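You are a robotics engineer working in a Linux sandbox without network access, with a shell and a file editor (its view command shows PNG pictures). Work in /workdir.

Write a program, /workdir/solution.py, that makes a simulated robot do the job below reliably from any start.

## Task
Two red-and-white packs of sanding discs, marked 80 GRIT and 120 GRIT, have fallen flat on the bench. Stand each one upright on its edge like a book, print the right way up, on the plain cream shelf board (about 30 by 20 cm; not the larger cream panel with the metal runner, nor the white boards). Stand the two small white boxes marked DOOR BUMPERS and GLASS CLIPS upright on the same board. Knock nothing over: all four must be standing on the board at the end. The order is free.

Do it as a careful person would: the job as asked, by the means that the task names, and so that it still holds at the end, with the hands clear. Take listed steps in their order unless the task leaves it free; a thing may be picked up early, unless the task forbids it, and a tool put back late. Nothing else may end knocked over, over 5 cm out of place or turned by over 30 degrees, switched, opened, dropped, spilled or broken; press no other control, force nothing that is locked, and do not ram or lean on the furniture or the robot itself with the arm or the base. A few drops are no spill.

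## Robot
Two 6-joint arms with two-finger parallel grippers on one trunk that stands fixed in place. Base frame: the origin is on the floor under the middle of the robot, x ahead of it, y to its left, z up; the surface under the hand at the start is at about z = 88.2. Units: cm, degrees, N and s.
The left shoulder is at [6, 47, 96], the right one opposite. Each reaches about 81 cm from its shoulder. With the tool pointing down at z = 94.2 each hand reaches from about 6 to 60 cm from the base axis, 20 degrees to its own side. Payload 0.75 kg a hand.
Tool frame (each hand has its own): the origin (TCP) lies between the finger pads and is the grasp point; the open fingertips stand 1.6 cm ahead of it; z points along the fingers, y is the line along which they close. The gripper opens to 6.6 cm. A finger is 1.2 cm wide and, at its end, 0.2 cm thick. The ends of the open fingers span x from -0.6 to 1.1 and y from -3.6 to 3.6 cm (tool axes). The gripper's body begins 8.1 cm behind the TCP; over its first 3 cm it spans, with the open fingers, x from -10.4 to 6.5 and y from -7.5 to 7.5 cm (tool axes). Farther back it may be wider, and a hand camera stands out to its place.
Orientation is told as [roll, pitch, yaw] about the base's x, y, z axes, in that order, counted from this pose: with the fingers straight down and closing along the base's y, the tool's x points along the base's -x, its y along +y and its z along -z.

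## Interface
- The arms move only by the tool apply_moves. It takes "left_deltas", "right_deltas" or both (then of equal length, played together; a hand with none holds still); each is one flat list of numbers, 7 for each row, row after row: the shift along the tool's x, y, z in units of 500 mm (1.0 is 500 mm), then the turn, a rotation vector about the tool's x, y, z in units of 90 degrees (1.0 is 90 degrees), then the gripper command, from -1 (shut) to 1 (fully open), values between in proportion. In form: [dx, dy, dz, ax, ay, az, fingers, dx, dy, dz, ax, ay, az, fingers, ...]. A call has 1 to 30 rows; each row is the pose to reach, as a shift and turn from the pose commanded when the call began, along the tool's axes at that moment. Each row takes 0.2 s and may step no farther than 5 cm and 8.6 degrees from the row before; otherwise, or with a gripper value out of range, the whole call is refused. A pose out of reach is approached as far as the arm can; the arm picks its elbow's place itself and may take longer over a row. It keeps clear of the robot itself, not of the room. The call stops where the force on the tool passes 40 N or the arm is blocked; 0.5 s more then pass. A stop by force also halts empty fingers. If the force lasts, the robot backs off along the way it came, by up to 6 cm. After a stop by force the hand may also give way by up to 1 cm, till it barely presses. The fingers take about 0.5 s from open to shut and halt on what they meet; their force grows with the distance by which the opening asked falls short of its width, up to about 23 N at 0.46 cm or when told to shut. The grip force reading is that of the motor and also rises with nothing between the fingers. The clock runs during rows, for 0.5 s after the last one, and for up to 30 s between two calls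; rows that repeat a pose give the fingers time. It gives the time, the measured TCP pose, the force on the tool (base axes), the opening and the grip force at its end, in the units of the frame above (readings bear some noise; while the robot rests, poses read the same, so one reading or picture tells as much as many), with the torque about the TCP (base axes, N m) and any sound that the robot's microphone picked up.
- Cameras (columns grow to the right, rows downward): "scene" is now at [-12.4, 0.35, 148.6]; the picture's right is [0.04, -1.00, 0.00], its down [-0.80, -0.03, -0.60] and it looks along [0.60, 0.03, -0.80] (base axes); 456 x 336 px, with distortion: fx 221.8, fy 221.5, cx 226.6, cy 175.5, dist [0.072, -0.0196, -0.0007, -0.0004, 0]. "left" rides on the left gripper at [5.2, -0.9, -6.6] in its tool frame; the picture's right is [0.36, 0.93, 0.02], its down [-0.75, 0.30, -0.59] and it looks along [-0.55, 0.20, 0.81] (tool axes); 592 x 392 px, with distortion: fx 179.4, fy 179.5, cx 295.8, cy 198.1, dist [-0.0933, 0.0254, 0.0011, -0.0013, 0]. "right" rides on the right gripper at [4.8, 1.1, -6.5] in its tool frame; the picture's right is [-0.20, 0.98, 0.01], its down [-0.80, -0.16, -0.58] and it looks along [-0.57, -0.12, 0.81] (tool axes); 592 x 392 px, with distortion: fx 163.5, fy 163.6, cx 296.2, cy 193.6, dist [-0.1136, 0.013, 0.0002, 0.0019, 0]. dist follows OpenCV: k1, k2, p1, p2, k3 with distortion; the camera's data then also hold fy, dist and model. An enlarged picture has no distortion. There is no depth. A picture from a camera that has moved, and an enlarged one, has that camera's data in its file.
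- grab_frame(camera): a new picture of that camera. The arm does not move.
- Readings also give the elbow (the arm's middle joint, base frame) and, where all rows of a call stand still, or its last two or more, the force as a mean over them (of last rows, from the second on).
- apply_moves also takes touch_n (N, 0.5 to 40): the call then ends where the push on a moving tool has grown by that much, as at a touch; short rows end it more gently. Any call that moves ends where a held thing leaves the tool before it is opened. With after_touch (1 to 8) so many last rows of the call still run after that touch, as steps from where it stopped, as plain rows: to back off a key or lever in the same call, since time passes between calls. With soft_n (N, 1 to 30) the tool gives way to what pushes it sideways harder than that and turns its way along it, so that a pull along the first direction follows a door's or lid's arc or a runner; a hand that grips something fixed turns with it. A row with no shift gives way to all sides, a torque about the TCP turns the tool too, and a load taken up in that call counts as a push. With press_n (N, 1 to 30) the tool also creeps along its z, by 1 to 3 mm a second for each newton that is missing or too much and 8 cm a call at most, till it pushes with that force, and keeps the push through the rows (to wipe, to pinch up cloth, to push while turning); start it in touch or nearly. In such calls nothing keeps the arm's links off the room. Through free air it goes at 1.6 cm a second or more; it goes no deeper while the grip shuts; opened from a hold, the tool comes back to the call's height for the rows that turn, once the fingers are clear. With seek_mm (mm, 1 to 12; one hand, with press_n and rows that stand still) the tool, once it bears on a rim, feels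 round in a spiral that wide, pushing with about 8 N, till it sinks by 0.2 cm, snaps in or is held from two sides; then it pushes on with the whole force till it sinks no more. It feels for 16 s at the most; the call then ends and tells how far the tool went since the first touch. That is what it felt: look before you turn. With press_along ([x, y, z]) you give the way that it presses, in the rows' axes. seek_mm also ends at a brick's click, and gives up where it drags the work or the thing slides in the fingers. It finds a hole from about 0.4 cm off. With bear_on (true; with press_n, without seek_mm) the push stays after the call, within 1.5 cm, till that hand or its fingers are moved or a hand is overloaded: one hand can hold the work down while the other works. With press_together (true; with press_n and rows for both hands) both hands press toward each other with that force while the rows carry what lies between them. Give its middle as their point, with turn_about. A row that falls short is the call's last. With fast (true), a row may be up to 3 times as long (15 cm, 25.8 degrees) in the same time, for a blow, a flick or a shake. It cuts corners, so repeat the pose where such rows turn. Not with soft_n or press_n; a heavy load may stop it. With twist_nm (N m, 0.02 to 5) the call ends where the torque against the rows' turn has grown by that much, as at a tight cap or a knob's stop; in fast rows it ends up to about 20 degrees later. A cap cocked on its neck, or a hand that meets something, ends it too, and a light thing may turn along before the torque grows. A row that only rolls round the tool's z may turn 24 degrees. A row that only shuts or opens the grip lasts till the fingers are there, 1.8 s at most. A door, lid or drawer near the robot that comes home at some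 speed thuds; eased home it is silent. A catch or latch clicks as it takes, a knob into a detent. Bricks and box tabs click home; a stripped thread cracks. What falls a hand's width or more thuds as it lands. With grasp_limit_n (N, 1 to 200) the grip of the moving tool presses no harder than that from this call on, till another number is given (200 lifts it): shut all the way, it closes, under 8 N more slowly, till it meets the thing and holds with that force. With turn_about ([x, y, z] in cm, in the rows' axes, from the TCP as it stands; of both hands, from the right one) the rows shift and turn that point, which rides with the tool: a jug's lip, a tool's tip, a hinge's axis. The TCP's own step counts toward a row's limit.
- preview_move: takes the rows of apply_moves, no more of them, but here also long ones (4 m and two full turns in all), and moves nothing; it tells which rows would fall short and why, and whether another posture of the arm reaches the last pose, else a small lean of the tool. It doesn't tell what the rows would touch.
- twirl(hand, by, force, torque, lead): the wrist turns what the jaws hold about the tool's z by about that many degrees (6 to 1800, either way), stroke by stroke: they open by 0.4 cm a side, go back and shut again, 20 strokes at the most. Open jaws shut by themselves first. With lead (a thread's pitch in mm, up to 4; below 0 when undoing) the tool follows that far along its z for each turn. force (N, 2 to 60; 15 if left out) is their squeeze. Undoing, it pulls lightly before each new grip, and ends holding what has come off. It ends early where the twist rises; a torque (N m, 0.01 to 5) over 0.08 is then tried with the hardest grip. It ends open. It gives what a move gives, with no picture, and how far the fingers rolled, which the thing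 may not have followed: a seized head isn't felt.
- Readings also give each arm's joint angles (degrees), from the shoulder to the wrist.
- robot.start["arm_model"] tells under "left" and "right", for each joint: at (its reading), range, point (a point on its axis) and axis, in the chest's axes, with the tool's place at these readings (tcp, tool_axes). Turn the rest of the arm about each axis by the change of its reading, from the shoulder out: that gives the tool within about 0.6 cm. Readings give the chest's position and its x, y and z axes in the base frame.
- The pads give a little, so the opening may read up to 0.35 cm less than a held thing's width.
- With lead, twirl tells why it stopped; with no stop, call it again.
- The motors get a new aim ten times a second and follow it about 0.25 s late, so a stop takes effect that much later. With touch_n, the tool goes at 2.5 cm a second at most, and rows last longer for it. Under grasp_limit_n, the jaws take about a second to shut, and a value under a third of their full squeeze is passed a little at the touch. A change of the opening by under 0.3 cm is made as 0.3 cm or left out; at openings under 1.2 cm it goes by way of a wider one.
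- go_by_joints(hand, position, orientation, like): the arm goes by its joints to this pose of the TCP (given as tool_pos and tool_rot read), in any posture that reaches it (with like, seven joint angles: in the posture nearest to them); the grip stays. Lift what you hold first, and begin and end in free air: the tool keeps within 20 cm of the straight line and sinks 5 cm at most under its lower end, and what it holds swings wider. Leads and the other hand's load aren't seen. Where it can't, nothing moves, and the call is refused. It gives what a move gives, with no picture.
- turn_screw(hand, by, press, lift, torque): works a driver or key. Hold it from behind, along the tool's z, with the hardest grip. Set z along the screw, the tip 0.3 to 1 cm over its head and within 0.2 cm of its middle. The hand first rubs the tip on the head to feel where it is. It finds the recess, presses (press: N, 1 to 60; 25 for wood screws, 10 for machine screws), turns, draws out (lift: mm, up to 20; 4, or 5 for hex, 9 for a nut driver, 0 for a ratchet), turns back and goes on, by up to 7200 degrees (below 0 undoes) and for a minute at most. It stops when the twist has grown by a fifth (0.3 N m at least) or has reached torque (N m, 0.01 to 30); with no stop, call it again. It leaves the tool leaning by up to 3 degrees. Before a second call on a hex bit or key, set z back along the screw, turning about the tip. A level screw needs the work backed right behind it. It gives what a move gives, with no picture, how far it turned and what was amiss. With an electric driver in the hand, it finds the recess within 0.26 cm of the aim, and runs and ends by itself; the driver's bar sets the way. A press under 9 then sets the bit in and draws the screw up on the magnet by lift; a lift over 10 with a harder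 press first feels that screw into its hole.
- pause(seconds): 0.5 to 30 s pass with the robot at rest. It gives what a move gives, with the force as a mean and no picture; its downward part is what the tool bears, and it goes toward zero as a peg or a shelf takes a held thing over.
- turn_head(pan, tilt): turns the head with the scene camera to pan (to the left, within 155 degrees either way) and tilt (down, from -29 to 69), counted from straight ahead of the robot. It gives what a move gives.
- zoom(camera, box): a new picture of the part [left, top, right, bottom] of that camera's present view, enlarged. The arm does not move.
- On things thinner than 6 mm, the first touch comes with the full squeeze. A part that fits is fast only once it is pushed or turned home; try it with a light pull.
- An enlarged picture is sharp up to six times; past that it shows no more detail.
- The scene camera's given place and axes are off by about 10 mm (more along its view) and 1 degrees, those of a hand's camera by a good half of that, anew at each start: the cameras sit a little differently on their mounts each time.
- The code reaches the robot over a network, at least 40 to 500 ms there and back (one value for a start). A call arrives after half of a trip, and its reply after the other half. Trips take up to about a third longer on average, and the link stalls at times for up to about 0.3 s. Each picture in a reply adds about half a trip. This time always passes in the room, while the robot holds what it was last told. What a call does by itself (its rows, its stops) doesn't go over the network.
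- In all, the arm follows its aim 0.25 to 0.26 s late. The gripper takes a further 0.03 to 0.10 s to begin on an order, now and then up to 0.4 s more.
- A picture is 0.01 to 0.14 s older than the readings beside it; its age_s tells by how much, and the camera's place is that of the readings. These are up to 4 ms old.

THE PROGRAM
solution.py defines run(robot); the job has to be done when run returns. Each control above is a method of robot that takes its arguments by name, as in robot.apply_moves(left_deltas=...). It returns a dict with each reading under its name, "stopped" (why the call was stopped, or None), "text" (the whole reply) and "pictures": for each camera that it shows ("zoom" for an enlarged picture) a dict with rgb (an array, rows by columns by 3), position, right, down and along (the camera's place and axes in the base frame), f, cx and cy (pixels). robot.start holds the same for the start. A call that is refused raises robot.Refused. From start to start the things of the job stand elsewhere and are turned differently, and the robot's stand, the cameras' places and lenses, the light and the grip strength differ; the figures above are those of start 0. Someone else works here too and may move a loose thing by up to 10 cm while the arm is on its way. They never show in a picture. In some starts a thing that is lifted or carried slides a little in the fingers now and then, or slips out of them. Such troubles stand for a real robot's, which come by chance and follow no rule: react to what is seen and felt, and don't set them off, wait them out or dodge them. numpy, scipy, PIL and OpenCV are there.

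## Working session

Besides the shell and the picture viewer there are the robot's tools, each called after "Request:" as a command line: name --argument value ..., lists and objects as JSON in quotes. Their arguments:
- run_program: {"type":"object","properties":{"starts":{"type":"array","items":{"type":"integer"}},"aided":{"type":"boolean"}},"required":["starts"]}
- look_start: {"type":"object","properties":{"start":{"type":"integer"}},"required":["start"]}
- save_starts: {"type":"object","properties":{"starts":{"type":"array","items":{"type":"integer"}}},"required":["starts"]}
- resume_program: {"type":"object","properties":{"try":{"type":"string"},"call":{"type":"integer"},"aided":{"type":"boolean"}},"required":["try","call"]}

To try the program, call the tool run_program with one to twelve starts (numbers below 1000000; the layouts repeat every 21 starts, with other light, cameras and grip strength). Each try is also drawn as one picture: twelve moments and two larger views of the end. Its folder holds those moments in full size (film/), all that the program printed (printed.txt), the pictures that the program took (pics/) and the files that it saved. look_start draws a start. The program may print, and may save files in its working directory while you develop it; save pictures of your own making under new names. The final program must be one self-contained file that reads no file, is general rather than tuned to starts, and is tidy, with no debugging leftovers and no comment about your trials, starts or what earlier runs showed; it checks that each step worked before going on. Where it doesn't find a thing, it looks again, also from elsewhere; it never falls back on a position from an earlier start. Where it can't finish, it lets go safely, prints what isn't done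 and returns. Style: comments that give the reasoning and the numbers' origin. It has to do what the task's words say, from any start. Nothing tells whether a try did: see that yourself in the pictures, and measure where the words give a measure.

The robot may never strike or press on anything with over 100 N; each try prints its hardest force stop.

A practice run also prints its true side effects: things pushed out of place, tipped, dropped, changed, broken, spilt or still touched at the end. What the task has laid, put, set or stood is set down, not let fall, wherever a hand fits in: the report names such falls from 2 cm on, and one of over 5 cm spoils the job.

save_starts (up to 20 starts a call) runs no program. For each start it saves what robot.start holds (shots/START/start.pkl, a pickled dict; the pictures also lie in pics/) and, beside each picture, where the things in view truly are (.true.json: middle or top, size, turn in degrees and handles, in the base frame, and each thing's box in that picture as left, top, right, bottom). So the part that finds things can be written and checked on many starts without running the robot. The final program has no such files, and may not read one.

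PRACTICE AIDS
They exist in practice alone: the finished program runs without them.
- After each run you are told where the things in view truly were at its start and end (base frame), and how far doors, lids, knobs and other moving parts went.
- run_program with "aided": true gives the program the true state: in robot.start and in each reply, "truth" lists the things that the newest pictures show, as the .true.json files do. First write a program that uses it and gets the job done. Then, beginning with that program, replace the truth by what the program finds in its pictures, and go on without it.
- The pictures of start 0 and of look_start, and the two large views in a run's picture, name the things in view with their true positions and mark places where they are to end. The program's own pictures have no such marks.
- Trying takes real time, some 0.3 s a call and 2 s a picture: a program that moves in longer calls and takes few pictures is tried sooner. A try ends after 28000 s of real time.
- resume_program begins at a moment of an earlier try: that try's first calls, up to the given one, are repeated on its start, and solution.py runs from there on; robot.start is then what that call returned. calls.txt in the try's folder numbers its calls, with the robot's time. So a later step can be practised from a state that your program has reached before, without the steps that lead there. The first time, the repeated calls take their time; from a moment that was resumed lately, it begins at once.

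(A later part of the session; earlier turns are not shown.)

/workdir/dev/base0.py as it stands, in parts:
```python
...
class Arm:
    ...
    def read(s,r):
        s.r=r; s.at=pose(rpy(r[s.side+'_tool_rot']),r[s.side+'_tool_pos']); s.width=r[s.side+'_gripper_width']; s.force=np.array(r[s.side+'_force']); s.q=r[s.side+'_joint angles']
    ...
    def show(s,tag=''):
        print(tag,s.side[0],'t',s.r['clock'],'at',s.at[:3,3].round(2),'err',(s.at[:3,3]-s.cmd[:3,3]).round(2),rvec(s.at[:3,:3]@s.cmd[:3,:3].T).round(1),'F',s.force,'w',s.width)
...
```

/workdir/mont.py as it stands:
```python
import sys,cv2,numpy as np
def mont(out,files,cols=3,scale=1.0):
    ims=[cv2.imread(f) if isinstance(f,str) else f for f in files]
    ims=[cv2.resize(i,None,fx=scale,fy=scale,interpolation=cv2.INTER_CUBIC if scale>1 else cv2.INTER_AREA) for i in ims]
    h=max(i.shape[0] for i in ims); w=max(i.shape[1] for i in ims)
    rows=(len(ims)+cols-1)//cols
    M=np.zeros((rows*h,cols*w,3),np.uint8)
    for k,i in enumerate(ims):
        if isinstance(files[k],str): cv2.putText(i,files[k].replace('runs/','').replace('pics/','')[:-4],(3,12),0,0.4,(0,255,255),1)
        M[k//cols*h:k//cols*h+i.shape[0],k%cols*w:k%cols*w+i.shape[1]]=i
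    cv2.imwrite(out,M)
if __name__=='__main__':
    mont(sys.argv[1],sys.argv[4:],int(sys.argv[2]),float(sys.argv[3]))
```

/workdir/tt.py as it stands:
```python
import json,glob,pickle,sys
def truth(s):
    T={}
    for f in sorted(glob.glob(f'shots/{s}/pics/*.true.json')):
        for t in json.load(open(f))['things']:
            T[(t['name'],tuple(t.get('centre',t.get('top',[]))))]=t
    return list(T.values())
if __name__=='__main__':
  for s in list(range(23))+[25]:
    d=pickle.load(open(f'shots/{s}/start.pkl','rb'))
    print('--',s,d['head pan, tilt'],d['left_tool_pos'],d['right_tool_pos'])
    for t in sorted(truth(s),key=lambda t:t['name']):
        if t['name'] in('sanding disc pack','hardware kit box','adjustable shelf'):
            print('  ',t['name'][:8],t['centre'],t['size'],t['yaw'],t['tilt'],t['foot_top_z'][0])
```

View /workdir/v/a.png

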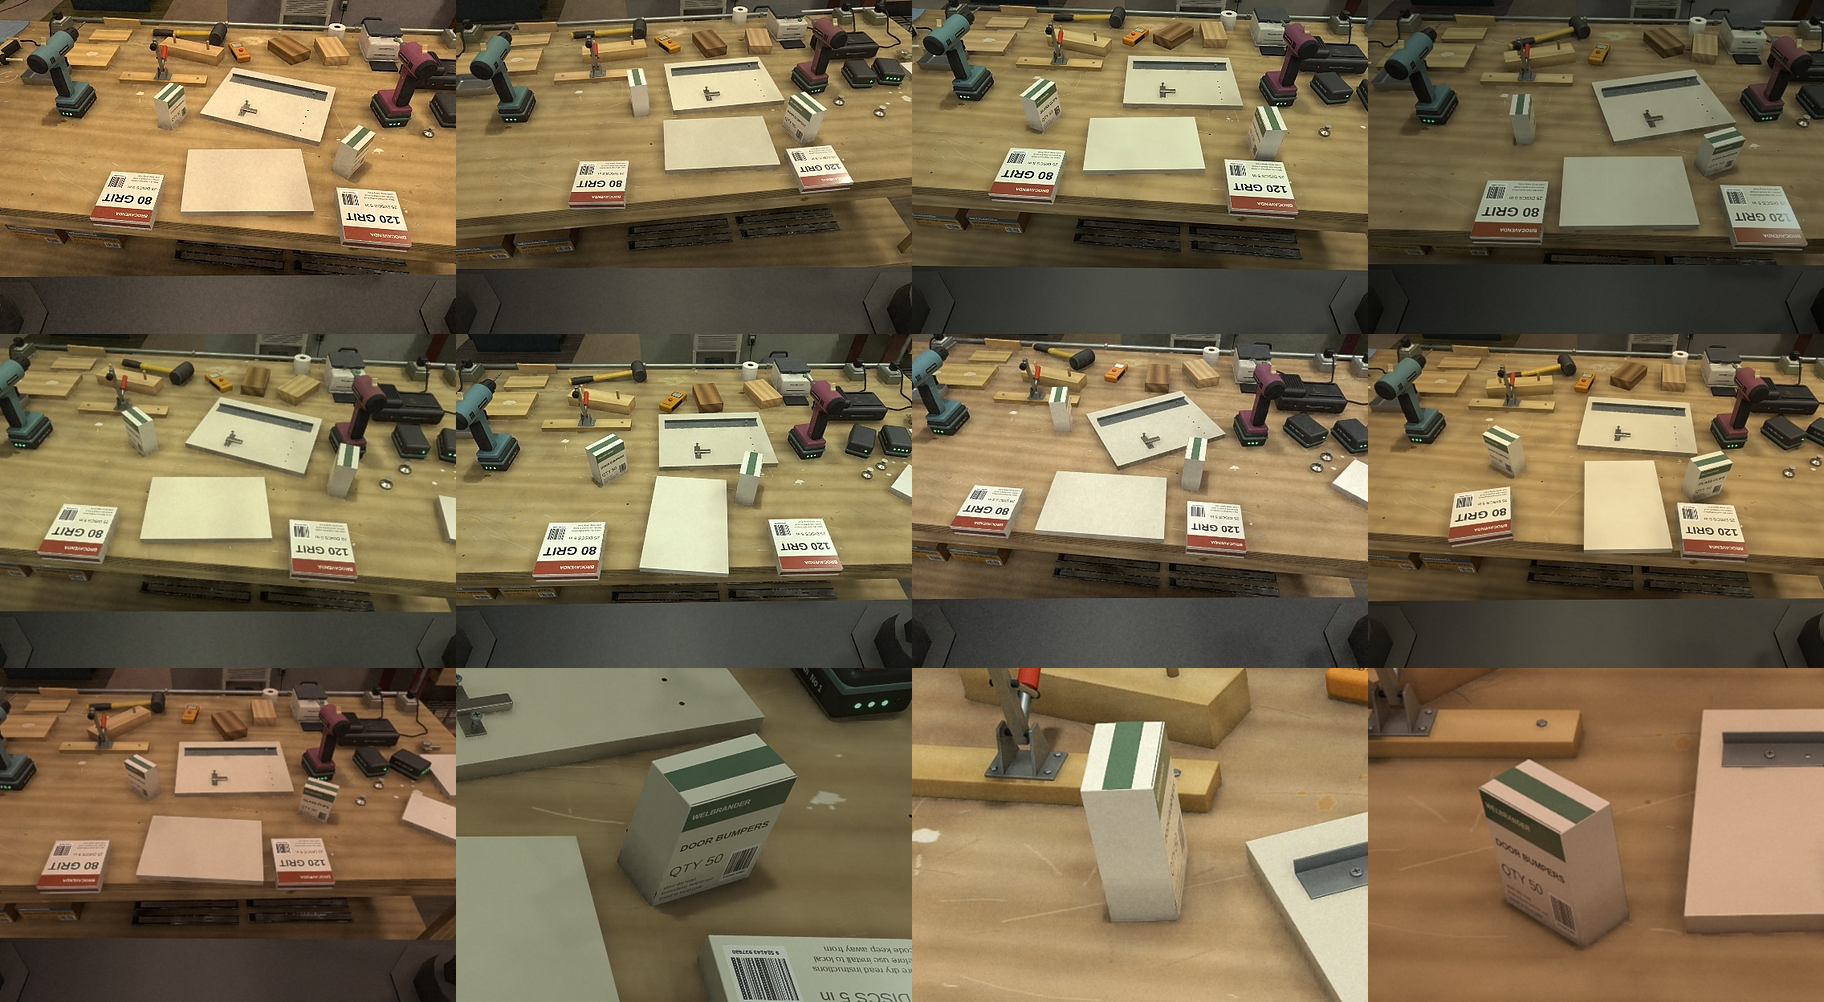

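```bash
cd /workdir; cat > t2.py <<'E'
exec(open('dev/base0.py').read())
from mont import mont
from tt import truth
np.set_printoptions(precision=2,suppress=True,linewidth=200)
ims=[]
for s in range(10):
    L=pickle.load(open(f'runs/008_start{s}/log.pkl','rb'))
    p=[e for e in L if e['tag']=='zboard'][0]['pic']; h,w=p['rgb'].shape[:2]
    white=np.median(p['rgb'][h//2-30:h//2+30,w//2-40:w//2+40].reshape(-1,3),0)
    p=[e for e in L if e['tag']=='over'][0]['pic']
    lg=np.log((cv2.GaussianBlur(p['rgb'].astype(np.float32),(0,0),.7)+4)/(white+4))
    a=lg[...,0]-lg[...,1]; b=lg[...,1]-lg[...,2]; I=lg[...,1]
    f=np.dstack([a,b,I])
    wood=np.median(f[110:190].reshape(-1,3),0)
    out=f'{s} {white} wood {wood}'
    for tag in ('zbox','zpack'):
        p=[e for e in L if e['tag']==tag][0]['pic']
        lg=np.log((cv2.GaussianBlur(p['rgb'].astype(np.float32),(0,0),1.5)+4)/(white+4))[50:-50,130:-130]
        f=np.dstack([lg[...,0]-lg[...,1],lg[...,1]-lg[...,2],lg[...,1]]).reshape(-1,3)
        o=np.argsort(f[:,0]); ink=np.median(f[o[:1200]] if tag=='zbox' else f[o[-3000:]],0)
        o=np.argsort(f[:,2]-f[:,1]); out+=f' {tag} ink {ink} wh {np.median(f[o[-1500:]],0)}'
    print(out)
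    if s in (1,4,9):
        ims+= [cv2.applyColorMap(np.clip(128+x*k,0,255).astype('uint8'),cv2.COLORMAP_TURBO) for x,k in ((a,250),(b,250))]
        p=[e for e in L if e['tag']=='over'][0]['pic']
        z=[t for t in truth(s) if t['name']=='adjustable shelf'][0]['foot_top_z'][0]
        X,Y=np.meshgrid(np.arange(50,10,-.12),np.arange(55,-55,-.24),indexing='ij'); d=np.dstack([X,Y,X*0+z])-p['position']
        u=p['cx']+p['f']*(d@p['right'])/(d@p['along']); v=p['cy']+p['f']*(d@p['down'])/(d@p['along'])
        ims.append(cv2.remap(p['rgb'],u.astype('f'),v.astype('f'),1)[:,:,::-1].copy())
        ims.append([e for e in L if e['tag']=='zpack'][0]['pic']['rgb'][:,:,::-1].copy())
mont('v/a.png',ims,4,1)
for s in (1,3,7):
    L=pickle.load(open(f'runs/008_start{s}/log.pkl','rb'))
    for e in L[6:]: print(s,e['tag'],e['side'],[t['centre'][:2] for t in e['truth'] if 'disc' in t['name']],end=';')
    print()
E
python3 t2.py
```

```text
0 [244. 214. 178.] wood [ 0.13  0.19 -0.44] zbox ink [-0.25  0.12 -0.59] wh [-0.02 -0.06  0.05] zpack ink [ 0.7   0.23 -1.14] wh [-0.03 -0.07  0.05]
1 [245. 214. 166.] wood [ 0.11  0.24 -0.36] zbox ink [-0.24  0.1  -0.52] wh [-0.08 -0.06  0.11] zpack ink [ 0.63  0.18 -1.07] wh [-0.05 -0.08  0.09]
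2 [203. 190. 153.] wood [ 0.09  0.2  -0.3 ] zbox ink [-0.21  0.1  -0.52] wh [-0.02 -0.04  0.17] zpack ink [ 0.62  0.07 -1.  ] wh [-0.02 -0.04  0.16]
3 [204. 205. 168.] wood [ 0.13  0.22 -0.37] zbox ink [-0.23  0.15 -0.61] wh [ 0.   -0.04  0.05] zpack ink [ 0.65  0.17 -1.06] wh [-0.03 -0.05  0.11]
4 [151. 155. 127.] wood [ 0.14  0.18 -0.46] zbox ink [-0.22  0.1  -0.64] wh [-0.01 -0.04  0.04] zpack ink [ 0.55  0.32 -1.07] wh [-0.02 -0.07  0.05]
5 [226. 224. 175.] wood [ 0.09  0.19 -0.4 ] zbox ink [-0.22  0.07 -0.69] wh [-0.02 -0.05 -0.02] zpack ink [ 0.64  0.13 -1.11] wh [-0.02 -0.08  0.05]
6 [232. 237. 199.] wood [ 0.12  0.23 -0.45] zbox ink [-0.23  0.12 -0.59] wh [-0.02 -0.05  0.03] zpack ink [ 0.68  0.17 -1.08] wh [-0.01 -0.07  0.05]
7 [231. 226. 198.] wood [ 0.14  0.17 -0.37] zbox ink [-0.24  0.13 -0.56] wh [-0.02 -0.04  0.07] zpack ink [ 0.68  0.16 -1.11] wh [-0.02 -0.05  0.05]
8 [232. 212. 165.] wood [ 0.11  0.21 -0.4 ] zbox ink [-0.24  0.09 -0.6 ] wh [-0.03 -0.03  0.06] zpack ink [ 0.62  0.17 -1.1 ] wh [-0.02 -0.06  0.05]
9 [196. 159. 129.] wood [ 0.09  0.19 -0.38] zbox ink [-0.24  0.09 -0.55] wh [-0.03 -0.05  0.1 ] zpack ink [ 0.61  0.28 -1.06] wh [-0.03 -0.05  0.09]
1 zbox None [[33.2, 23.6], [27.6, -30.1]];1 box_hi left [[33.2, 23.6], [27.6, -30.1]];1 box_lo left [[33.2, 23.6], [27.6, -30.1]];1 pack_hi left [[33.2, 23.6], [27.6, -30.1]];1 pack_lo left [[42.1, 20.0], [27.6, -30.1]];1 box_hi right [[42.1, 20.0], [27.6, -30.1]];1 box_lo right [[42.1, 20.0], [27.6, -30.1]];1 pack_hi right [[42.1, 20.0], [27.6, -30.1]];1 pack_lo right [[42.1, 20.0], [27.6, -30.1]];
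3 zbox None [[38.1, 27.1], [34.8, -26.8]];3 box_hi left [[38.1, 27.1], [34.8, -26.8]];3 box_lo left [[38.1, 27.1], [34.8, -26.8]];3 pack_hi left [[38.1, 27.1], [34.8, -26.8]];3 pack_lo left [[43.8, 27.0], [34.8, -26.8]];3 box_hi right [[43.8, 27.0], [34.8, -26.8]];3 box_lo right [[43.8, 27.0], [34.8, -26.8]];3 pack_hi right [[43.8, 27.0], [34.8, -26.8]];3 pack_lo right [[43.8, 27.0], [34.8, -26.8]];
7 zbox None [[37.7, 36.5], [32.1, -17.2]];7 box_hi left [[37.7, 36.5], [32.1, -17.2]];7 box_lo left [[37.7, 36.5], [32.1, -17.2]];7 pack_hi left [[37.7, 36.5], [32.1, -17.2]];7 pack_lo left [[37.7, 36.5], [32.1, -17.2]];7 box_hi right [[37.7, 36.5], [32.1, -17.2]];7 box_lo right [[37.7, 36.5], [32.1, -17.2]];7 pack_hi right [[37.7, 36.5], [32.1, -17.2]];7 pack_lo right [[37.7, 36.5], [38.3, -23.4]];
```

View /workdir/v/a.png

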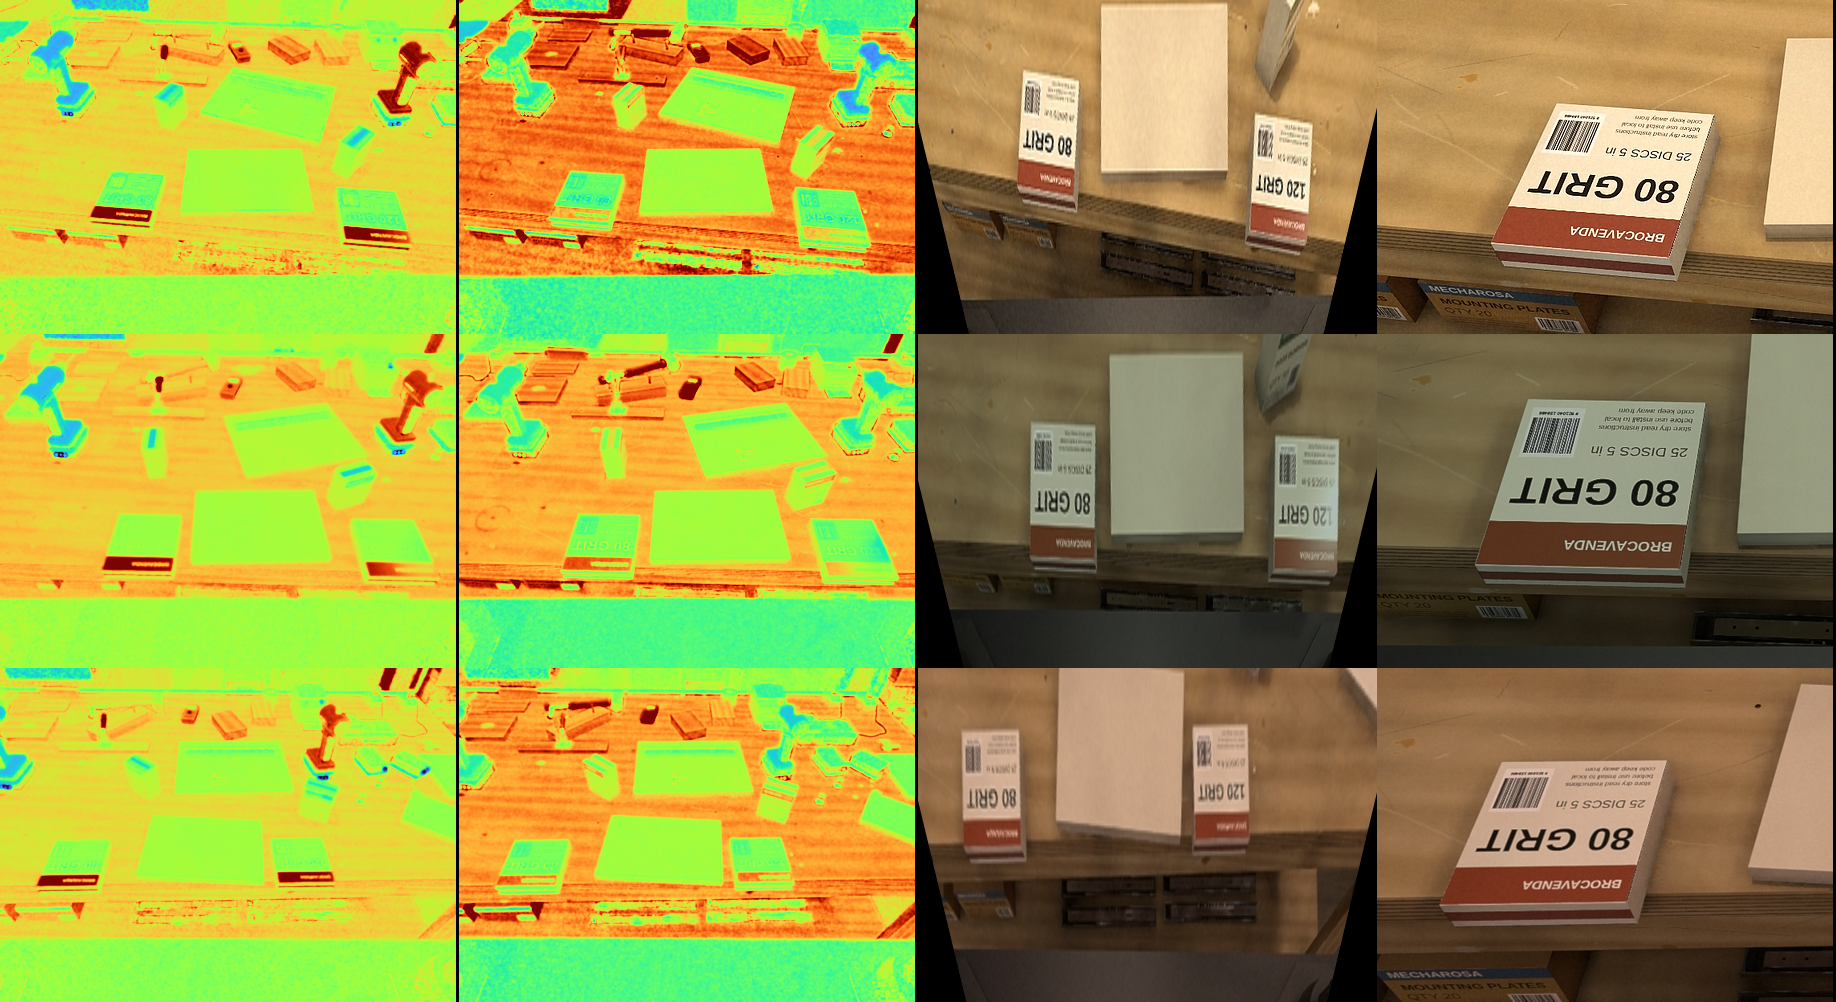

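```bash
cd /workdir; mkdir -p src; cat > src/a_geometry.py <<'E'
import cv2
import numpy as np
from scipy.spatial.transform import Rotation

# ----------------------------------------------------------------------------------------------
# Geometry. Poses are 4 x 4 matrices; lengths are in cm and angles in degrees throughout.
# ----------------------------------------------------------------------------------------------

X, Y, UP = np.eye(3)


def unit(v):
    return v / np.maximum(np.linalg.norm(v, axis=-1, keepdims=True), 1e-9)


def ramp(value, zero, one):
    """0 at `zero`, 1 at `one`, linear between: a soft threshold."""
    return np.clip((value - zero) / (one - zero), 0, 1)


def turn(vector):
    """Rotation matrix (or matrices) of a rotation vector."""
    return Rotation.from_rotvec(np.array(vector, float), degrees=True).as_matrix()


def turn_vector(matrix):
    return Rotation.from_matrix(matrix).as_rotvec(degrees=True)


def about_z(angle):
    c, s = np.cos(np.radians(angle)), np.sin(np.radians(angle))
    return np.array([[c, -s, 0], [s, c, 0], [0, 0, 1]])


def about_y(angle):
    c, s = np.cos(np.radians(angle)), np.sin(np.radians(angle))
    return np.array([[c, 0, s], [0, 1, 0], [-s, 0, c]])


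def heading(v):
    return np.degrees(np.arctan2(v[1], v[0]))


def angle_between(a, b):
    return np.degrees(np.arccos(np.clip(unit(a) @ unit(b), -1, 1)))


def wrapped(angle):
    return (angle + 180) % 360 - 180


def frame(rotation, position):
    pose = np.zeros(np.shape(rotation)[:-2] + (4, 4))
    pose[..., :3, :3], pose[..., :3, 3], pose[..., 3, 3] = rotation, position, 1
    return pose


def inverse(pose):
    return frame(pose[:3, :3].T, -pose[:3, :3].T @ pose[:3, 3])


def shifted(pose, by):
    return frame(pose[:3, :3], pose[:3, 3] + by)


def turned(pose, vector, about):
    """The pose turned by a rotation vector about a point."""
    rotation = turn(vector)
    return frame(rotation @ pose[:3, :3], about + rotation @ (pose[:3, 3] - about))


def placed(pose, points):
    """Points given in the pose's own frame (of one pose or of many), in the outer frame."""
    return points @ np.swapaxes(pose[..., :3, :3], -1, -2) + pose[..., None, :3, 3]


def gap(a, b):
    """Distance and angle between two poses."""
    return np.linalg.norm(a[:3, 3] - b[:3, 3]), np.linalg.norm(turn_vector(a[:3, :3].T @ b[:3, :3]))


def blend(a, b, share):
    """The pose that share of the way from a to b."""
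    rotation = a[:3, :3] @ turn(share * turn_vector(a[:3, :3].T @ b[:3, :3]))
    return frame(rotation, a[:3, 3] + share * (b[:3, 3] - a[:3, 3]))


def grid(*axes):
    return np.stack(np.meshgrid(*axes, indexing='ij'), -1).reshape(-1, len(axes)).astype(float)


CORNERS = grid((-1, 1), (-1, 1), (-1, 1))


E
cat > src/b_vision.py <<'E'
# ----------------------------------------------------------------------------------------------
# Seeing. Packs, boxes and the board are all blocks. A random search over the colours of a
# block's faces finds it roughly, then a fit to its edges finds it to about a pixel.
# ----------------------------------------------------------------------------------------------

class Kind:
    """The look of a block, in coordinates from -1 to 1 along its width, thickness and height.

    A carton has a band of ink at the top of its front and back and a stripe of it along its
    top, so the ink also tells which way up the print is.
    """

    def __init__(self, name, size, ink=None):
        self.name, self.size, self.ink = name, np.array(size), ink
        faces = [side * axis for axis in np.eye(3) for side in (1, -1)]

        # Spots on the faces, placed clear of the ink's borders.
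        steps = (-0.85, -0.45, 0, 0.45, 0.85), (-0.72, 0, 0.72), (-0.8, -0.3, 0.3, 0.65, 0.87)
        spots = [(p, n) for n in faces for p in grid(*[(k,) if k else s for k, s in zip(n, steps)])]
        self.spot, self.spot_face = map(np.array, zip(*spots))
        self.spot_ink = self.inked(self.spot, self.spot_face)

        # Marks along the edges, each with the face on either side and the way into that side.
        lines = [(a + b, np.cross(a, b), (a, b), (-b, -a))
                 for i, a in enumerate(faces) for b in faces[:i] if a @ b == 0]
        rim = [(mid + t * way, sides) for mid, way, sides, _ in lines for t in (-0.75, 0, 0.75)]
        self.rim, self.rim_faces = map(np.array, zip(*rim))
        if ink:
            lines += [(UP + s * STRIPE * Y, X, (UP, UP), (Y, -Y)) for s in (1, -1)]
            lines += [(s * Y + BAND * UP, X, (s * Y, s * Y), (UP, -UP)) for s in (1, -1)]
        marks = [(mid + t * way, way, sides, inward) for mid, way, sides, inward in lines
                 for t in np.linspace(-0.9, 0.9, int(6 + abs(way @ self.size)))]
        self.mark, self.mark_way, self.mark_faces, self.mark_inward = map(np.array, zip(*marks))
        self.mark_ink = self.inked(self.mark[:, None] + 0.01 * self.mark_inward, self.mark_faces)

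    def inked(self, point, face):
        stripe = (face[..., 2] > 0) & (abs(point[..., 1]) < STRIPE)
        band = (face[..., 1] != 0) & (point[..., 2] > BAND)
        return (stripe | band) & (self.ink is not None)


# Measured in enlarged pictures: the stripe is 40 % of a carton's thickness and the band is the
# top 24 % of its height. The sizes are only first guesses; each thing is measured when found.
STRIPE, BAND = 0.40, 0.52
PACK = Kind('pack of sanding discs', (13.5, 3.0, 14.0), 'red')
BOX = Kind('small box', (9.0, 5.0, 11.0), 'green')
BOARD = Kind('shelf board', (30.0, 20.0, 1.8))

# The bench's wood reflects this share of what the cream board does, in red, green and blue.
# There is wood in every picture, so it serves to take out each camera's colour cast.
WOOD = np.array([0.755, 0.67, 0.545])


def camera_pose(picture):
    axes = np.column_stack([picture['right'], picture['down'], picture['along']])
    return frame(Rotation.from_matrix(axes).as_matrix(), picture['position'])


def sample(image, pixels, outside=0):
    flat = np.clip(pixels, -1e4, 1e4).astype(np.float32).reshape(len(pixels), -1, 2)
    values = cv2.remap(image, flat, None, cv2.INTER_LINEAR, borderValue=(outside,) * 4)
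    return values.reshape(pixels.shape[:-1] + image.shape[2:])


class View:
    """A picture, its camera, and its colours as they would be with the board for white."""

    def __init__(self, picture, pose, white=None):
        self.pose = pose
        self.focal = np.array([picture['f'], picture.get('fy', picture['f'])])
        self.centre = np.array([picture['cx'], picture['cy']])
        self.dist = np.array(picture.get('dist', np.zeros(5)), float)
        rgb = cv2.GaussianBlur(np.asarray(picture['rgb'], np.float32), (0, 0), 0.7)
        self.clear = np.ones(rgb.shape[:2], np.float32)     # 0 where the robot is in the way
        self.white = self.white_by_wood(rgb) if white is None else white
        self.rgb = (rgb / self.white).astype(np.float32)

        # Log ratios don't change with shade. Typical (redness, yellowness, light):
        # card (0, -0.05, 0.1), wood (0.11, 0.2, -0.4), red ink (0.64, 0.2, -1.1),
        # green ink (-0.23, 0.1, -0.6). The limits lie between these.
        red, green, blue = cv2.split(np.log(self.rgb + 0.03))
        self.redness, yellowness, self.light = red - green, green - blue, green
        self.ink = {
            'red': ramp(self.redness, 0.2, 0.4) * ramp(self.light, -2.8, -2.3),
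            'green': (ramp(self.redness, -0.04, -0.14) * ramp(yellowness, -0.12, -0.02)
                      * ramp(self.light, -2.2, -1.7)),
            None: np.zeros_like(red)}
        self.pale = (ramp(self.redness + yellowness, 0.27, 0.1) * ramp(self.redness, -0.17, -0.08)
                     * ramp(self.light, -1.6, -1.1))

    def white_by_wood(self, rgb):
        # Most of what lies within the arms' reach at about the bench's height is bare wood.
        pixels = self.pixels(grid(np.arange(30, 70, 2), np.arange(-50, 51, 2), (88,)))
        return np.median(sample(rgb, pixels)[sample(self.clear, pixels) > 0.99], axis=0) / WOOD

    def project(self, points):
        """Pixels of points in the camera's frame; far outside the picture if they can't show."""
        depth = np.maximum(points[..., 2], 0.01)
        x, y = points[..., 0] / depth, points[..., 1] / depth
        r2 = np.minimum(x * x + y * y, 4.0)     # the lens model is of no use farther out
        k1, k2, p1, p2, k3 = self.dist
        gain = np.where(r2 < 4.0, 1 + r2 * (k1 + r2 * (k2 + r2 * k3)), 10)
        bent = (x * gain + 2 * p1 * x * y + p2 * (r2 + 2 * x * x),
                y * gain + 2 * p2 * x * y + p1 * (r2 + 2 * y * y))
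        return np.stack(bent, -1) * self.focal + self.centre

    def pixels(self, points):
        return self.project(placed(inverse(self.pose), points))

    def on_level(self, pixels, height):
        """Where the pixels' rays meet that height."""
        lens = np.array([[self.focal[0], 0, self.centre[0]], [0, self.focal[1], self.centre[1]], UP])
        flat = cv2.undistortPoints(np.array(pixels, float).reshape(-1, 1, 2), lens, self.dist)[:, 0]
        rays = np.column_stack([flat, np.ones(len(flat))]) @ self.pose[:3, :3].T
        return self.pose[:3, 3] + rays * ((height - self.pose[2, 3]) / np.minimum(rays[:, 2], -0.01))[:, None]


def colour_score(view, kind, size, poses):
    """How well the colours agree with the block at each pose (camera frame); 2 at best."""
    eye = -np.einsum('nij,ni->nj', poses[:, :3, :3], poses[:, :3, 3])

    def facing(points, faces):
        return (eye @ faces.T - (points * faces).sum(-1)) / np.linalg.norm(eye, axis=1)[:, None]

    def mean(values, weights):
        return (values * weights).sum(1) / (weights.sum(1) + 0.05)

    spots, rim = kind.spot * size / 2, kind.rim * size / 2
    shown = np.clip(facing(spots, kind.spot_face), 0, 0.6)
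    outline = facing(rim, kind.rim_faces[:, 0]) * facing(rim, kind.rim_faces[:, 1]) < 0
    beside = rim + 0.07 * size[0] * kind.rim_faces.sum(1)       # just outside the outline
    maps = np.dstack([view.ink[kind.ink], view.pale, np.ones_like(view.pale)]) * view.clear[..., None]
    ink, pale, clear = np.moveaxis(sample(maps, view.project(placed(poses, spots))), -1, 0)
    out_ink, out_pale, _ = np.moveaxis(sample(maps, view.project(placed(poses, beside))), -1, 0)
    unseen = 0.4 * (1 - clear)      # what can't be seen counts neither for nor against
    return (mean(ink - 0.5 * pale + unseen, shown * kind.spot_ink)
            + mean(pale - ink + unseen, shown * ~kind.spot_ink)
            - mean(out_ink + 0.6 * out_pale, outline))


def search(score, guesses, spread, rng):
    """The best parameters found by breeding from the best guesses, with a shrinking spread."""
    for shrink in (1, 0.7, 0.5, 0.35, 0.25, 0.15):
        best = guesses[np.argsort(-score(guesses))[:40]]
        young = np.repeat(best, 10, axis=0)
        guesses = np.vstack([best, young + rng.normal(size=young.shape) * spread * shrink])
    scores = score(guesses)
    return guesses[scores.argmax()], scores.max()


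def find_steps(view, pixels, outward, reach, suits):
    """Along each normal, the offset of the most likely step in colour, and its weight (0 to 1).

    suits(inner, outer) rates the colours at pixels on both sides of a step.
    """
    offsets = np.arange(-reach, reach + 0.01, 0.25)
    line = pixels[:, None] + outward[:, None] * offsets[:, None]
    step = outward[:, None]
    inner, outer = sample(view.rgb, line - 0.7 * step), sample(view.rgb, line + 0.7 * step)
    slope = np.linalg.norm(inner - outer, axis=-1)
    peak = slope >= cv2.dilate(slope, np.ones((1, 7), np.uint8))
    peak[:, [0, -1]] = False
    contrast = slope / (0.1 + np.linalg.norm(inner + outer, axis=-1) / 2)
    weight = (peak * ramp(contrast, 0.015, 0.08) * suits(line - 2 * step, line + 2 * step)
              * (sample(view.clear, line - 3 * step) * sample(view.clear, line + 3 * step) > 0.99))
    best = (weight * np.exp(-(offsets / reach) ** 2)).argmax(1)
    return offsets[best], weight[np.arange(len(best)), best]


def fit_marks(view, marks, x, mean, sigma, reaches):
    """Moves the parameters x till a model's edges lie on the picture's.

    marks(x) gives a function from parameters to the pixels of the marks that show at x, their
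    outward normals and their rating of colours. Returns x and the share of marks with an edge.
    """
    x, sigma = np.array(x, float), np.array(sigma, float)
    for reach in reaches:
        locate, outward, suits = marks(x)
        pixels = locate(x)
        seen = sample(view.clear, pixels) > 0.99 if len(pixels) else np.zeros(0)
        if seen.sum() < 20:
            return x, 0.0
        offset, weight = find_steps(view, pixels, outward, reach, suits)
        slopes = np.column_stack([((locate(x + d) - pixels) * outward).sum(1) * 1000
                                  for d in np.diag(sigma / 1000)]) * seen[:, None]
        move = np.zeros(len(x))
        for scale in (0.6, 0.4, 0.3, 0.2):      # outliers lose their weight step by step
            trust = weight / (1 + ((offset - slopes @ move) / (scale * reach)) ** 2) ** 2
            move = np.linalg.solve(slopes.T @ (slopes * trust[:, None]) + np.eye(len(x)),
                                   slopes.T @ (offset * trust) + (mean - x) / sigma)
        x += move * sigma
    return x, ((abs(offset - slopes @ move) < 1.3) & (weight > 0.15))[seen].mean()


def fit_block(view, kind, model, x, mean, sigma, reaches=(10, 7, 5, 3, 3)):
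    """Edge fit of a block; model(x) gives its pose in the camera's frame and its size."""
    sign = -1 if kind.ink == 'green' else 1

    def marks(now):
        pose, size = model(now)
        to_eye = unit(inverse(pose)[:3, 3] - kind.mark * size / 2)
        shown = (kind.mark_faces * to_eye[:, None]).sum(-1) > 0.1      # not just grazed
        keep = np.flatnonzero(shown.any(1) & ~(shown & kind.mark_ink).all(1))
        side = (shown * (1 + kind.mark_ink)).argmax(1)[keep]            # the inner side: ink first
        inked = kind.mark_ink[keep, side][:, None]

        def locate(trial, by=0):
            pose, size = model(trial)
            return view.project(placed(pose, kind.mark[keep] * size / 2 + by))

        def suits(inner, outer):
            ink = ramp(sign * (sample(view.redness, inner) - sample(view.redness, outer)), 0.02, 0.1)
            card = ((0.3 + 0.7 * sample(view.pale, inner)) * (1 - sample(view.ink[kind.ink], inner))
                    * (1 - sample(view.ink[kind.ink], outer)))
            return np.where(inked, ink, card)

        pixels = locate(now)
        normal = unit(locate(now, 0.02 * kind.mark_way[keep]) - pixels)[:, ::-1] * (1, -1)
        inward = locate(now, 0.02 * kind.mark_inward[keep, side]) - pixels
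        return locate, -normal * np.sign((normal * inward).sum(1))[:, None], suits

    return fit_marks(view, marks, x, mean, sigma, reaches)


E
cat > dev/draw.py <<'E'
def draw(img,view,kind,Tcam,size,col=(0,255,0),k=1):
    eye=unit(inverse(Tcam)[:3,3]-kind.mark*size/2)
    sh=((kind.mark_faces*eye[:,None]).sum(-1)>0.0).any(1)
    for u,v in view.project(placed(Tcam,kind.mark[sh]*size/2)):
        if abs(u)<3000 and abs(v)<3000: cv2.circle(img,(int(((u+.5)*k-.5)*16),int(((v+.5)*k-.5)*16)),16,col,-1,cv2.LINE_AA,4)
    return img
def bgr(p): return np.ascontiguousarray(p['rgb'][:,:,::-1])
def true_pose(t):
    if 'disc' in t['name'] and t['tilt']>45: return frame(about_z(t['yaw'])@turn([90,0,0]),t['centre'])
    return frame(about_z(t['yaw']),t['centre'])
E
cat > t3.py <<'E'
for f in ('src/a_geometry.py','src/b_vision.py','dev/draw.py'): exec(open(f).read())
import pickle,time
from mont import mont
from tt import truth
np.set_printoptions(precision=2,suppress=True,linewidth=200)
rng=np.random.default_rng(0)
ims=[]
for s in range(10):
    L=pickle.load(open(f'runs/008_start{s}/log.pkl','rb')); T=truth(s)
    p=[e for e in L if e['tag']=='over'][0]['pic']; ov=View(p,camera_pose(p))
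    t0=time.time()
    def flat(g,z,R=np.eye(3)): return frame(turn(g[...,2:3]*UP)@R,np.concatenate([g[...,:2],g[...,:1]*0+z],-1))
    g,sc=search(lambda g:colour_score(ov,BOARD,BOARD.size,inverse(ov.pose)@flat(g,89)),grid(np.arange(25,70,3),np.arange(-39,40,3),np.arange(0,180,20)),(1.5,1.5,8),rng)
    p=[e for e in L if e['tag']=='zboard'][0]['pic']; v=View(p,camera_pose(p),ov.white)
    cam=lambda x: turned(v.pose,[x[4],x[5],0],v.pose[:3,3])
    model=lambda x:(inverse(cam(x))@flat(x[:3],x[3]),BOARD.size+x[6:])
    x0=[*g,89,0,0,0,0,0]
    x,q=fit_block(v,BOARD,model,x0,x0,[5,5,10,1.5,1,1,.05,.05,.05],(16,12,8,5,3,3))
    tb=[t for t in T if t['name']=='adjustable shelf'][0]
    B=flat(x[:3],x[3]); dy=wrapped(2*(x[2]-tb['yaw']))/2
    print(s,'board',round(sc,2),round(q,2),B[:3,3]-tb['centre'],round(dy,1),x[4:],round(time.time()-t0,2))
    C=cam(x); z0=x[3]-.9
    for e in L:
        if e['tag'] not in('zbox','zpack'): continue
        kind=BOX if e['tag']=='zbox' else PACK; R=np.eye(3) if kind is BOX else turn([90,0,0])
        v2=View(e['pic'],C,ov.white); h=abs(R[2]@kind.size)/2
        c=v2.on_level([[228,167]],z0+h)[0]
        G=np.c_[c[:2]+rng.normal(size=(2000,2))*2,rng.uniform(0,360,2000)]
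        g,sc=search(lambda g:colour_score(v2,kind,kind.size,inverse(C)@flat(g,z0+h,R)),G,(1,1,8),rng)
        def model(x):
            size=kind.size*(1+x[3]+x[4:]); return inverse(C)@flat(x[:3],z0+abs(R[2]@size)/2,R),size
        x0=[*g,0,0,0,0]; x1,q=fit_block(v2,kind,model,x0,x0,[3,3,10,.06,.01,.05 if kind is PACK else .01,.01],(14,10,7,5,3,3))
        P,size=model(x1); W=C@P
        t=min([t for t in T if 'size' in t],key=lambda t:np.linalg.norm(W[:3,3]-t['centre']))
        err=W[:3,3]-B[:3,3]-about_z(dy)@(np.array(t['centre'])-tb['centre'])
        print('   ',e['tag'],round(sc,2),round(q,2),err,round(wrapped(2*(x1[2]-t['yaw']-dy))/2,1),size-t['size'])
        if s in(4,7,9): ims.append(draw(bgr(e['pic']),v2,kind,P,size))
mont('v/a.png',ims,4,1)
E
python3 t3.py
```

```text
0 board 0.93 0.7 [ 5.26 -0.49  2.53] -0.1 [ 0.63 -3.67  0.03 -0.04 -0.04] 0.09
    zpack 1.97 0.94 [-1.09 -0.15 -0.23] 0.8 [-0.1  -0.45  0.69]
    zpack 1.74 0.8 [-1.16 -0.19 -0.17] -1.1 [ 0.01 -0.35  0.49]
    zbox 1.83 0.53 [-0.49 -0.54 -0.11] 0.4 [-0.01 -0.07 -0.22]
    zbox 1.7 0.6 [0.76 0.5  0.04] 0.7 [0.19 0.06 0.07]
1 board 0.97 0.7 [4.86 0.19 2.56] -0.2 [ 0.77 -4.33  0.04 -0.05 -0.04] 0.08
    zpack 1.93 0.75 [-1.17  0.11 -0.11] 1.4 [ 0.06 -0.21  0.52]
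    zpack 1.92 0.88 [-1.27  0.08 -0.1 ] -0.6 [-0.13 -0.19  0.46]
    zbox 1.67 0.68 [1.39 0.84 0.03] 2.7 [0.33 0.17 0.06]
    zbox 1.55 0.52 [-0.83 -0.3  -0.08] 1.5 [ 0.04  0.1  -0.15]
2 board 0.93 0.7 [6.13 0.96 3.66] -0.2 [ 0.34 -4.15  0.03 -0.04 -0.04] 0.08
    zpack 1.85 0.82 [-2.04 -0.3  -0.06] 1.0 [-0.08 -0.12  0.49]
    zpack 1.29 0.74 [-1.68 -0.04 -0.08] -0.3 [ 0.07 -0.17  0.51]
    zbox 1.32 0.68 [-0.66 -0.43 -0.07] -4.2 [ 0.05  0.05 -0.15]
    zbox 1.97 0.87 [ 0.56  0.46 -0.13] 0.3 [-0.09  0.02 -0.26]
3 board 0.96 0.98 [ 0.02 -0.57  0.86] -0.7 [-0.18 -0.07  0.01 -0.01 -0.07] 0.09
    zpack 1.99 0.82 [-0.58  0.02 -0.05] 1.0 [-0.08  0.01 -0.87]
    zpack 1.96 0.75 [-0.49 -0.04  0.01] 0.7 [-0.08  0.12 -0.89]
    zbox 1.3 0.93 [ 0.23 -0.18 -0.07] 0.2 [-0.06 -0.08 -0.05]
    zbox 1.82 0.93 [-0.07  0.11 -0.07] 0.6 [ 0.   -0.04 -0.03]
4 board 1.0 0.99 [-0.69 -0.63  1.55] -0.1 [-0.46  0.6   0.01 -0.01 -0.05] 0.08
    zpack 1.98 0.86 [-0.14  0.01  0.09] 0.1 [-0.08  0.17 -0.16]
    zpack 1.44 0.78 [-0.41  0.01  0.03] -0.0 [-0.04  0.05 -0.86]
    zbox 1.51 1.0 [ 0.04 -0.09  0.01] 0.5 [-0.04 -0.07  0.01]
    zbox 1.66 0.83 [ 0.05  0.14 -0.  ] 0.1 [-0.04 -0.09 -0.  ]
5 board 1.0 0.7 [2.77 0.11 3.98] -0.4 [-0.36 -3.63  0.04 -0.04 -0.04] 0.09
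    zpack 1.9 0.62 [-1.36  0.12 -0.18] 1.3 [ 0.19 -0.26  0.55]
    zpack 1.98 0.84 [-1.19 -0.02 -0.2 ] -0.1 [-0.17 -0.3   0.45]
    zbox 1.97 0.76 [-0.12 -0.48 -0.01] -0.0 [ 0.1  -0.01  0.07]
    zbox 1.29 0.66 [ 1.36  1.07 -0.12] -0.6 [ 0.02 -0.   -0.14]
6 board 0.98 0.55 [30.42 -4.13  0.66] -81.8 [-0.4  -0.14 -0.   -0.   -0.  ] 0.08
    zpack 1.95 0.98 [-66.09  19.14  -0.17] 82.7 [-0.59 -0.23 -0.59]
    zpack 1.78 0.97 [-11.27 -24.27  -0.21] 82.4 [-0.66 -0.33 -0.62]
    zbox 1.83 0.94 [-38.9   42.95  -0.31] 82.8 [-0.44 -0.22 -0.63]
    zbox 1.8 1.0 [-6.44  3.25 -0.3 ] 83.3 [-0.47 -0.32 -0.59]
7 board 1.0 0.99 [ 0.94  0.03 -0.13] 0.0 [-0.18  0.29 -0.    0.   -0.01] 0.08
    zpack 1.97 0.97 [-0.03  0.11 -0.11] 0.5 [-0.05 -0.22  0.11]
    zpack 1.96 0.99 [ 0.22 -0.21 -0.15] 0.2 [ 0.01 -0.31  0.16]
    zbox 1.8 0.79 [ 0.11  0.19 -0.09] 0.7 [-0.07 -0.07 -0.07]
    zbox 1.84 1.0 [ 0.18 -0.09 -0.09] 0.6 [-0.08 -0.07 -0.08]
8 board 0.95 1.0 [ 1.03 -0.01 -1.53] 0.3 [-0.36  0.2   0.   -0.   -0.03] 0.07
    zpack 1.99 0.99 [-0.15  0.16 -0.1 ] 0.7 [-0.02 -0.21  0.06]
    zpack 1.99 0.99 [ 0.17 -0.16 -0.08] 0.1 [ 0.01 -0.16  0.06]
    zbox 1.41 0.9 [-0.13  0.22 -0.  ] 0.2 [-0.06  0.   -0.01]
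    zbox 1.61 0.98 [ 0.14 -0.03 -0.  ] 0.9 [-0.   -0.01 -0.  ]
9 board 1.0 0.68 [6.41 2.03 1.64] 0.3 [-1.34 -4.22  0.03 -0.04 -0.03] 0.08
    zpack 1.91 0.69 [-1.12  0.12 -0.1 ] 1.1 [-0.02 -0.1   0.55]
    zpack 1.96 0.84 [-1.11  0.06 -0.1 ] -1.1 [ 0.  -0.1  0.6]
    zbox 1.54 0.6 [1.08 0.87 0.04] -2.1 [0.27 0.18 0.17]
    zbox 0.83 0.33 [ 1.84 -1.19 -0.03] -53.6 [ 0.03 -0.05  0.04]
```

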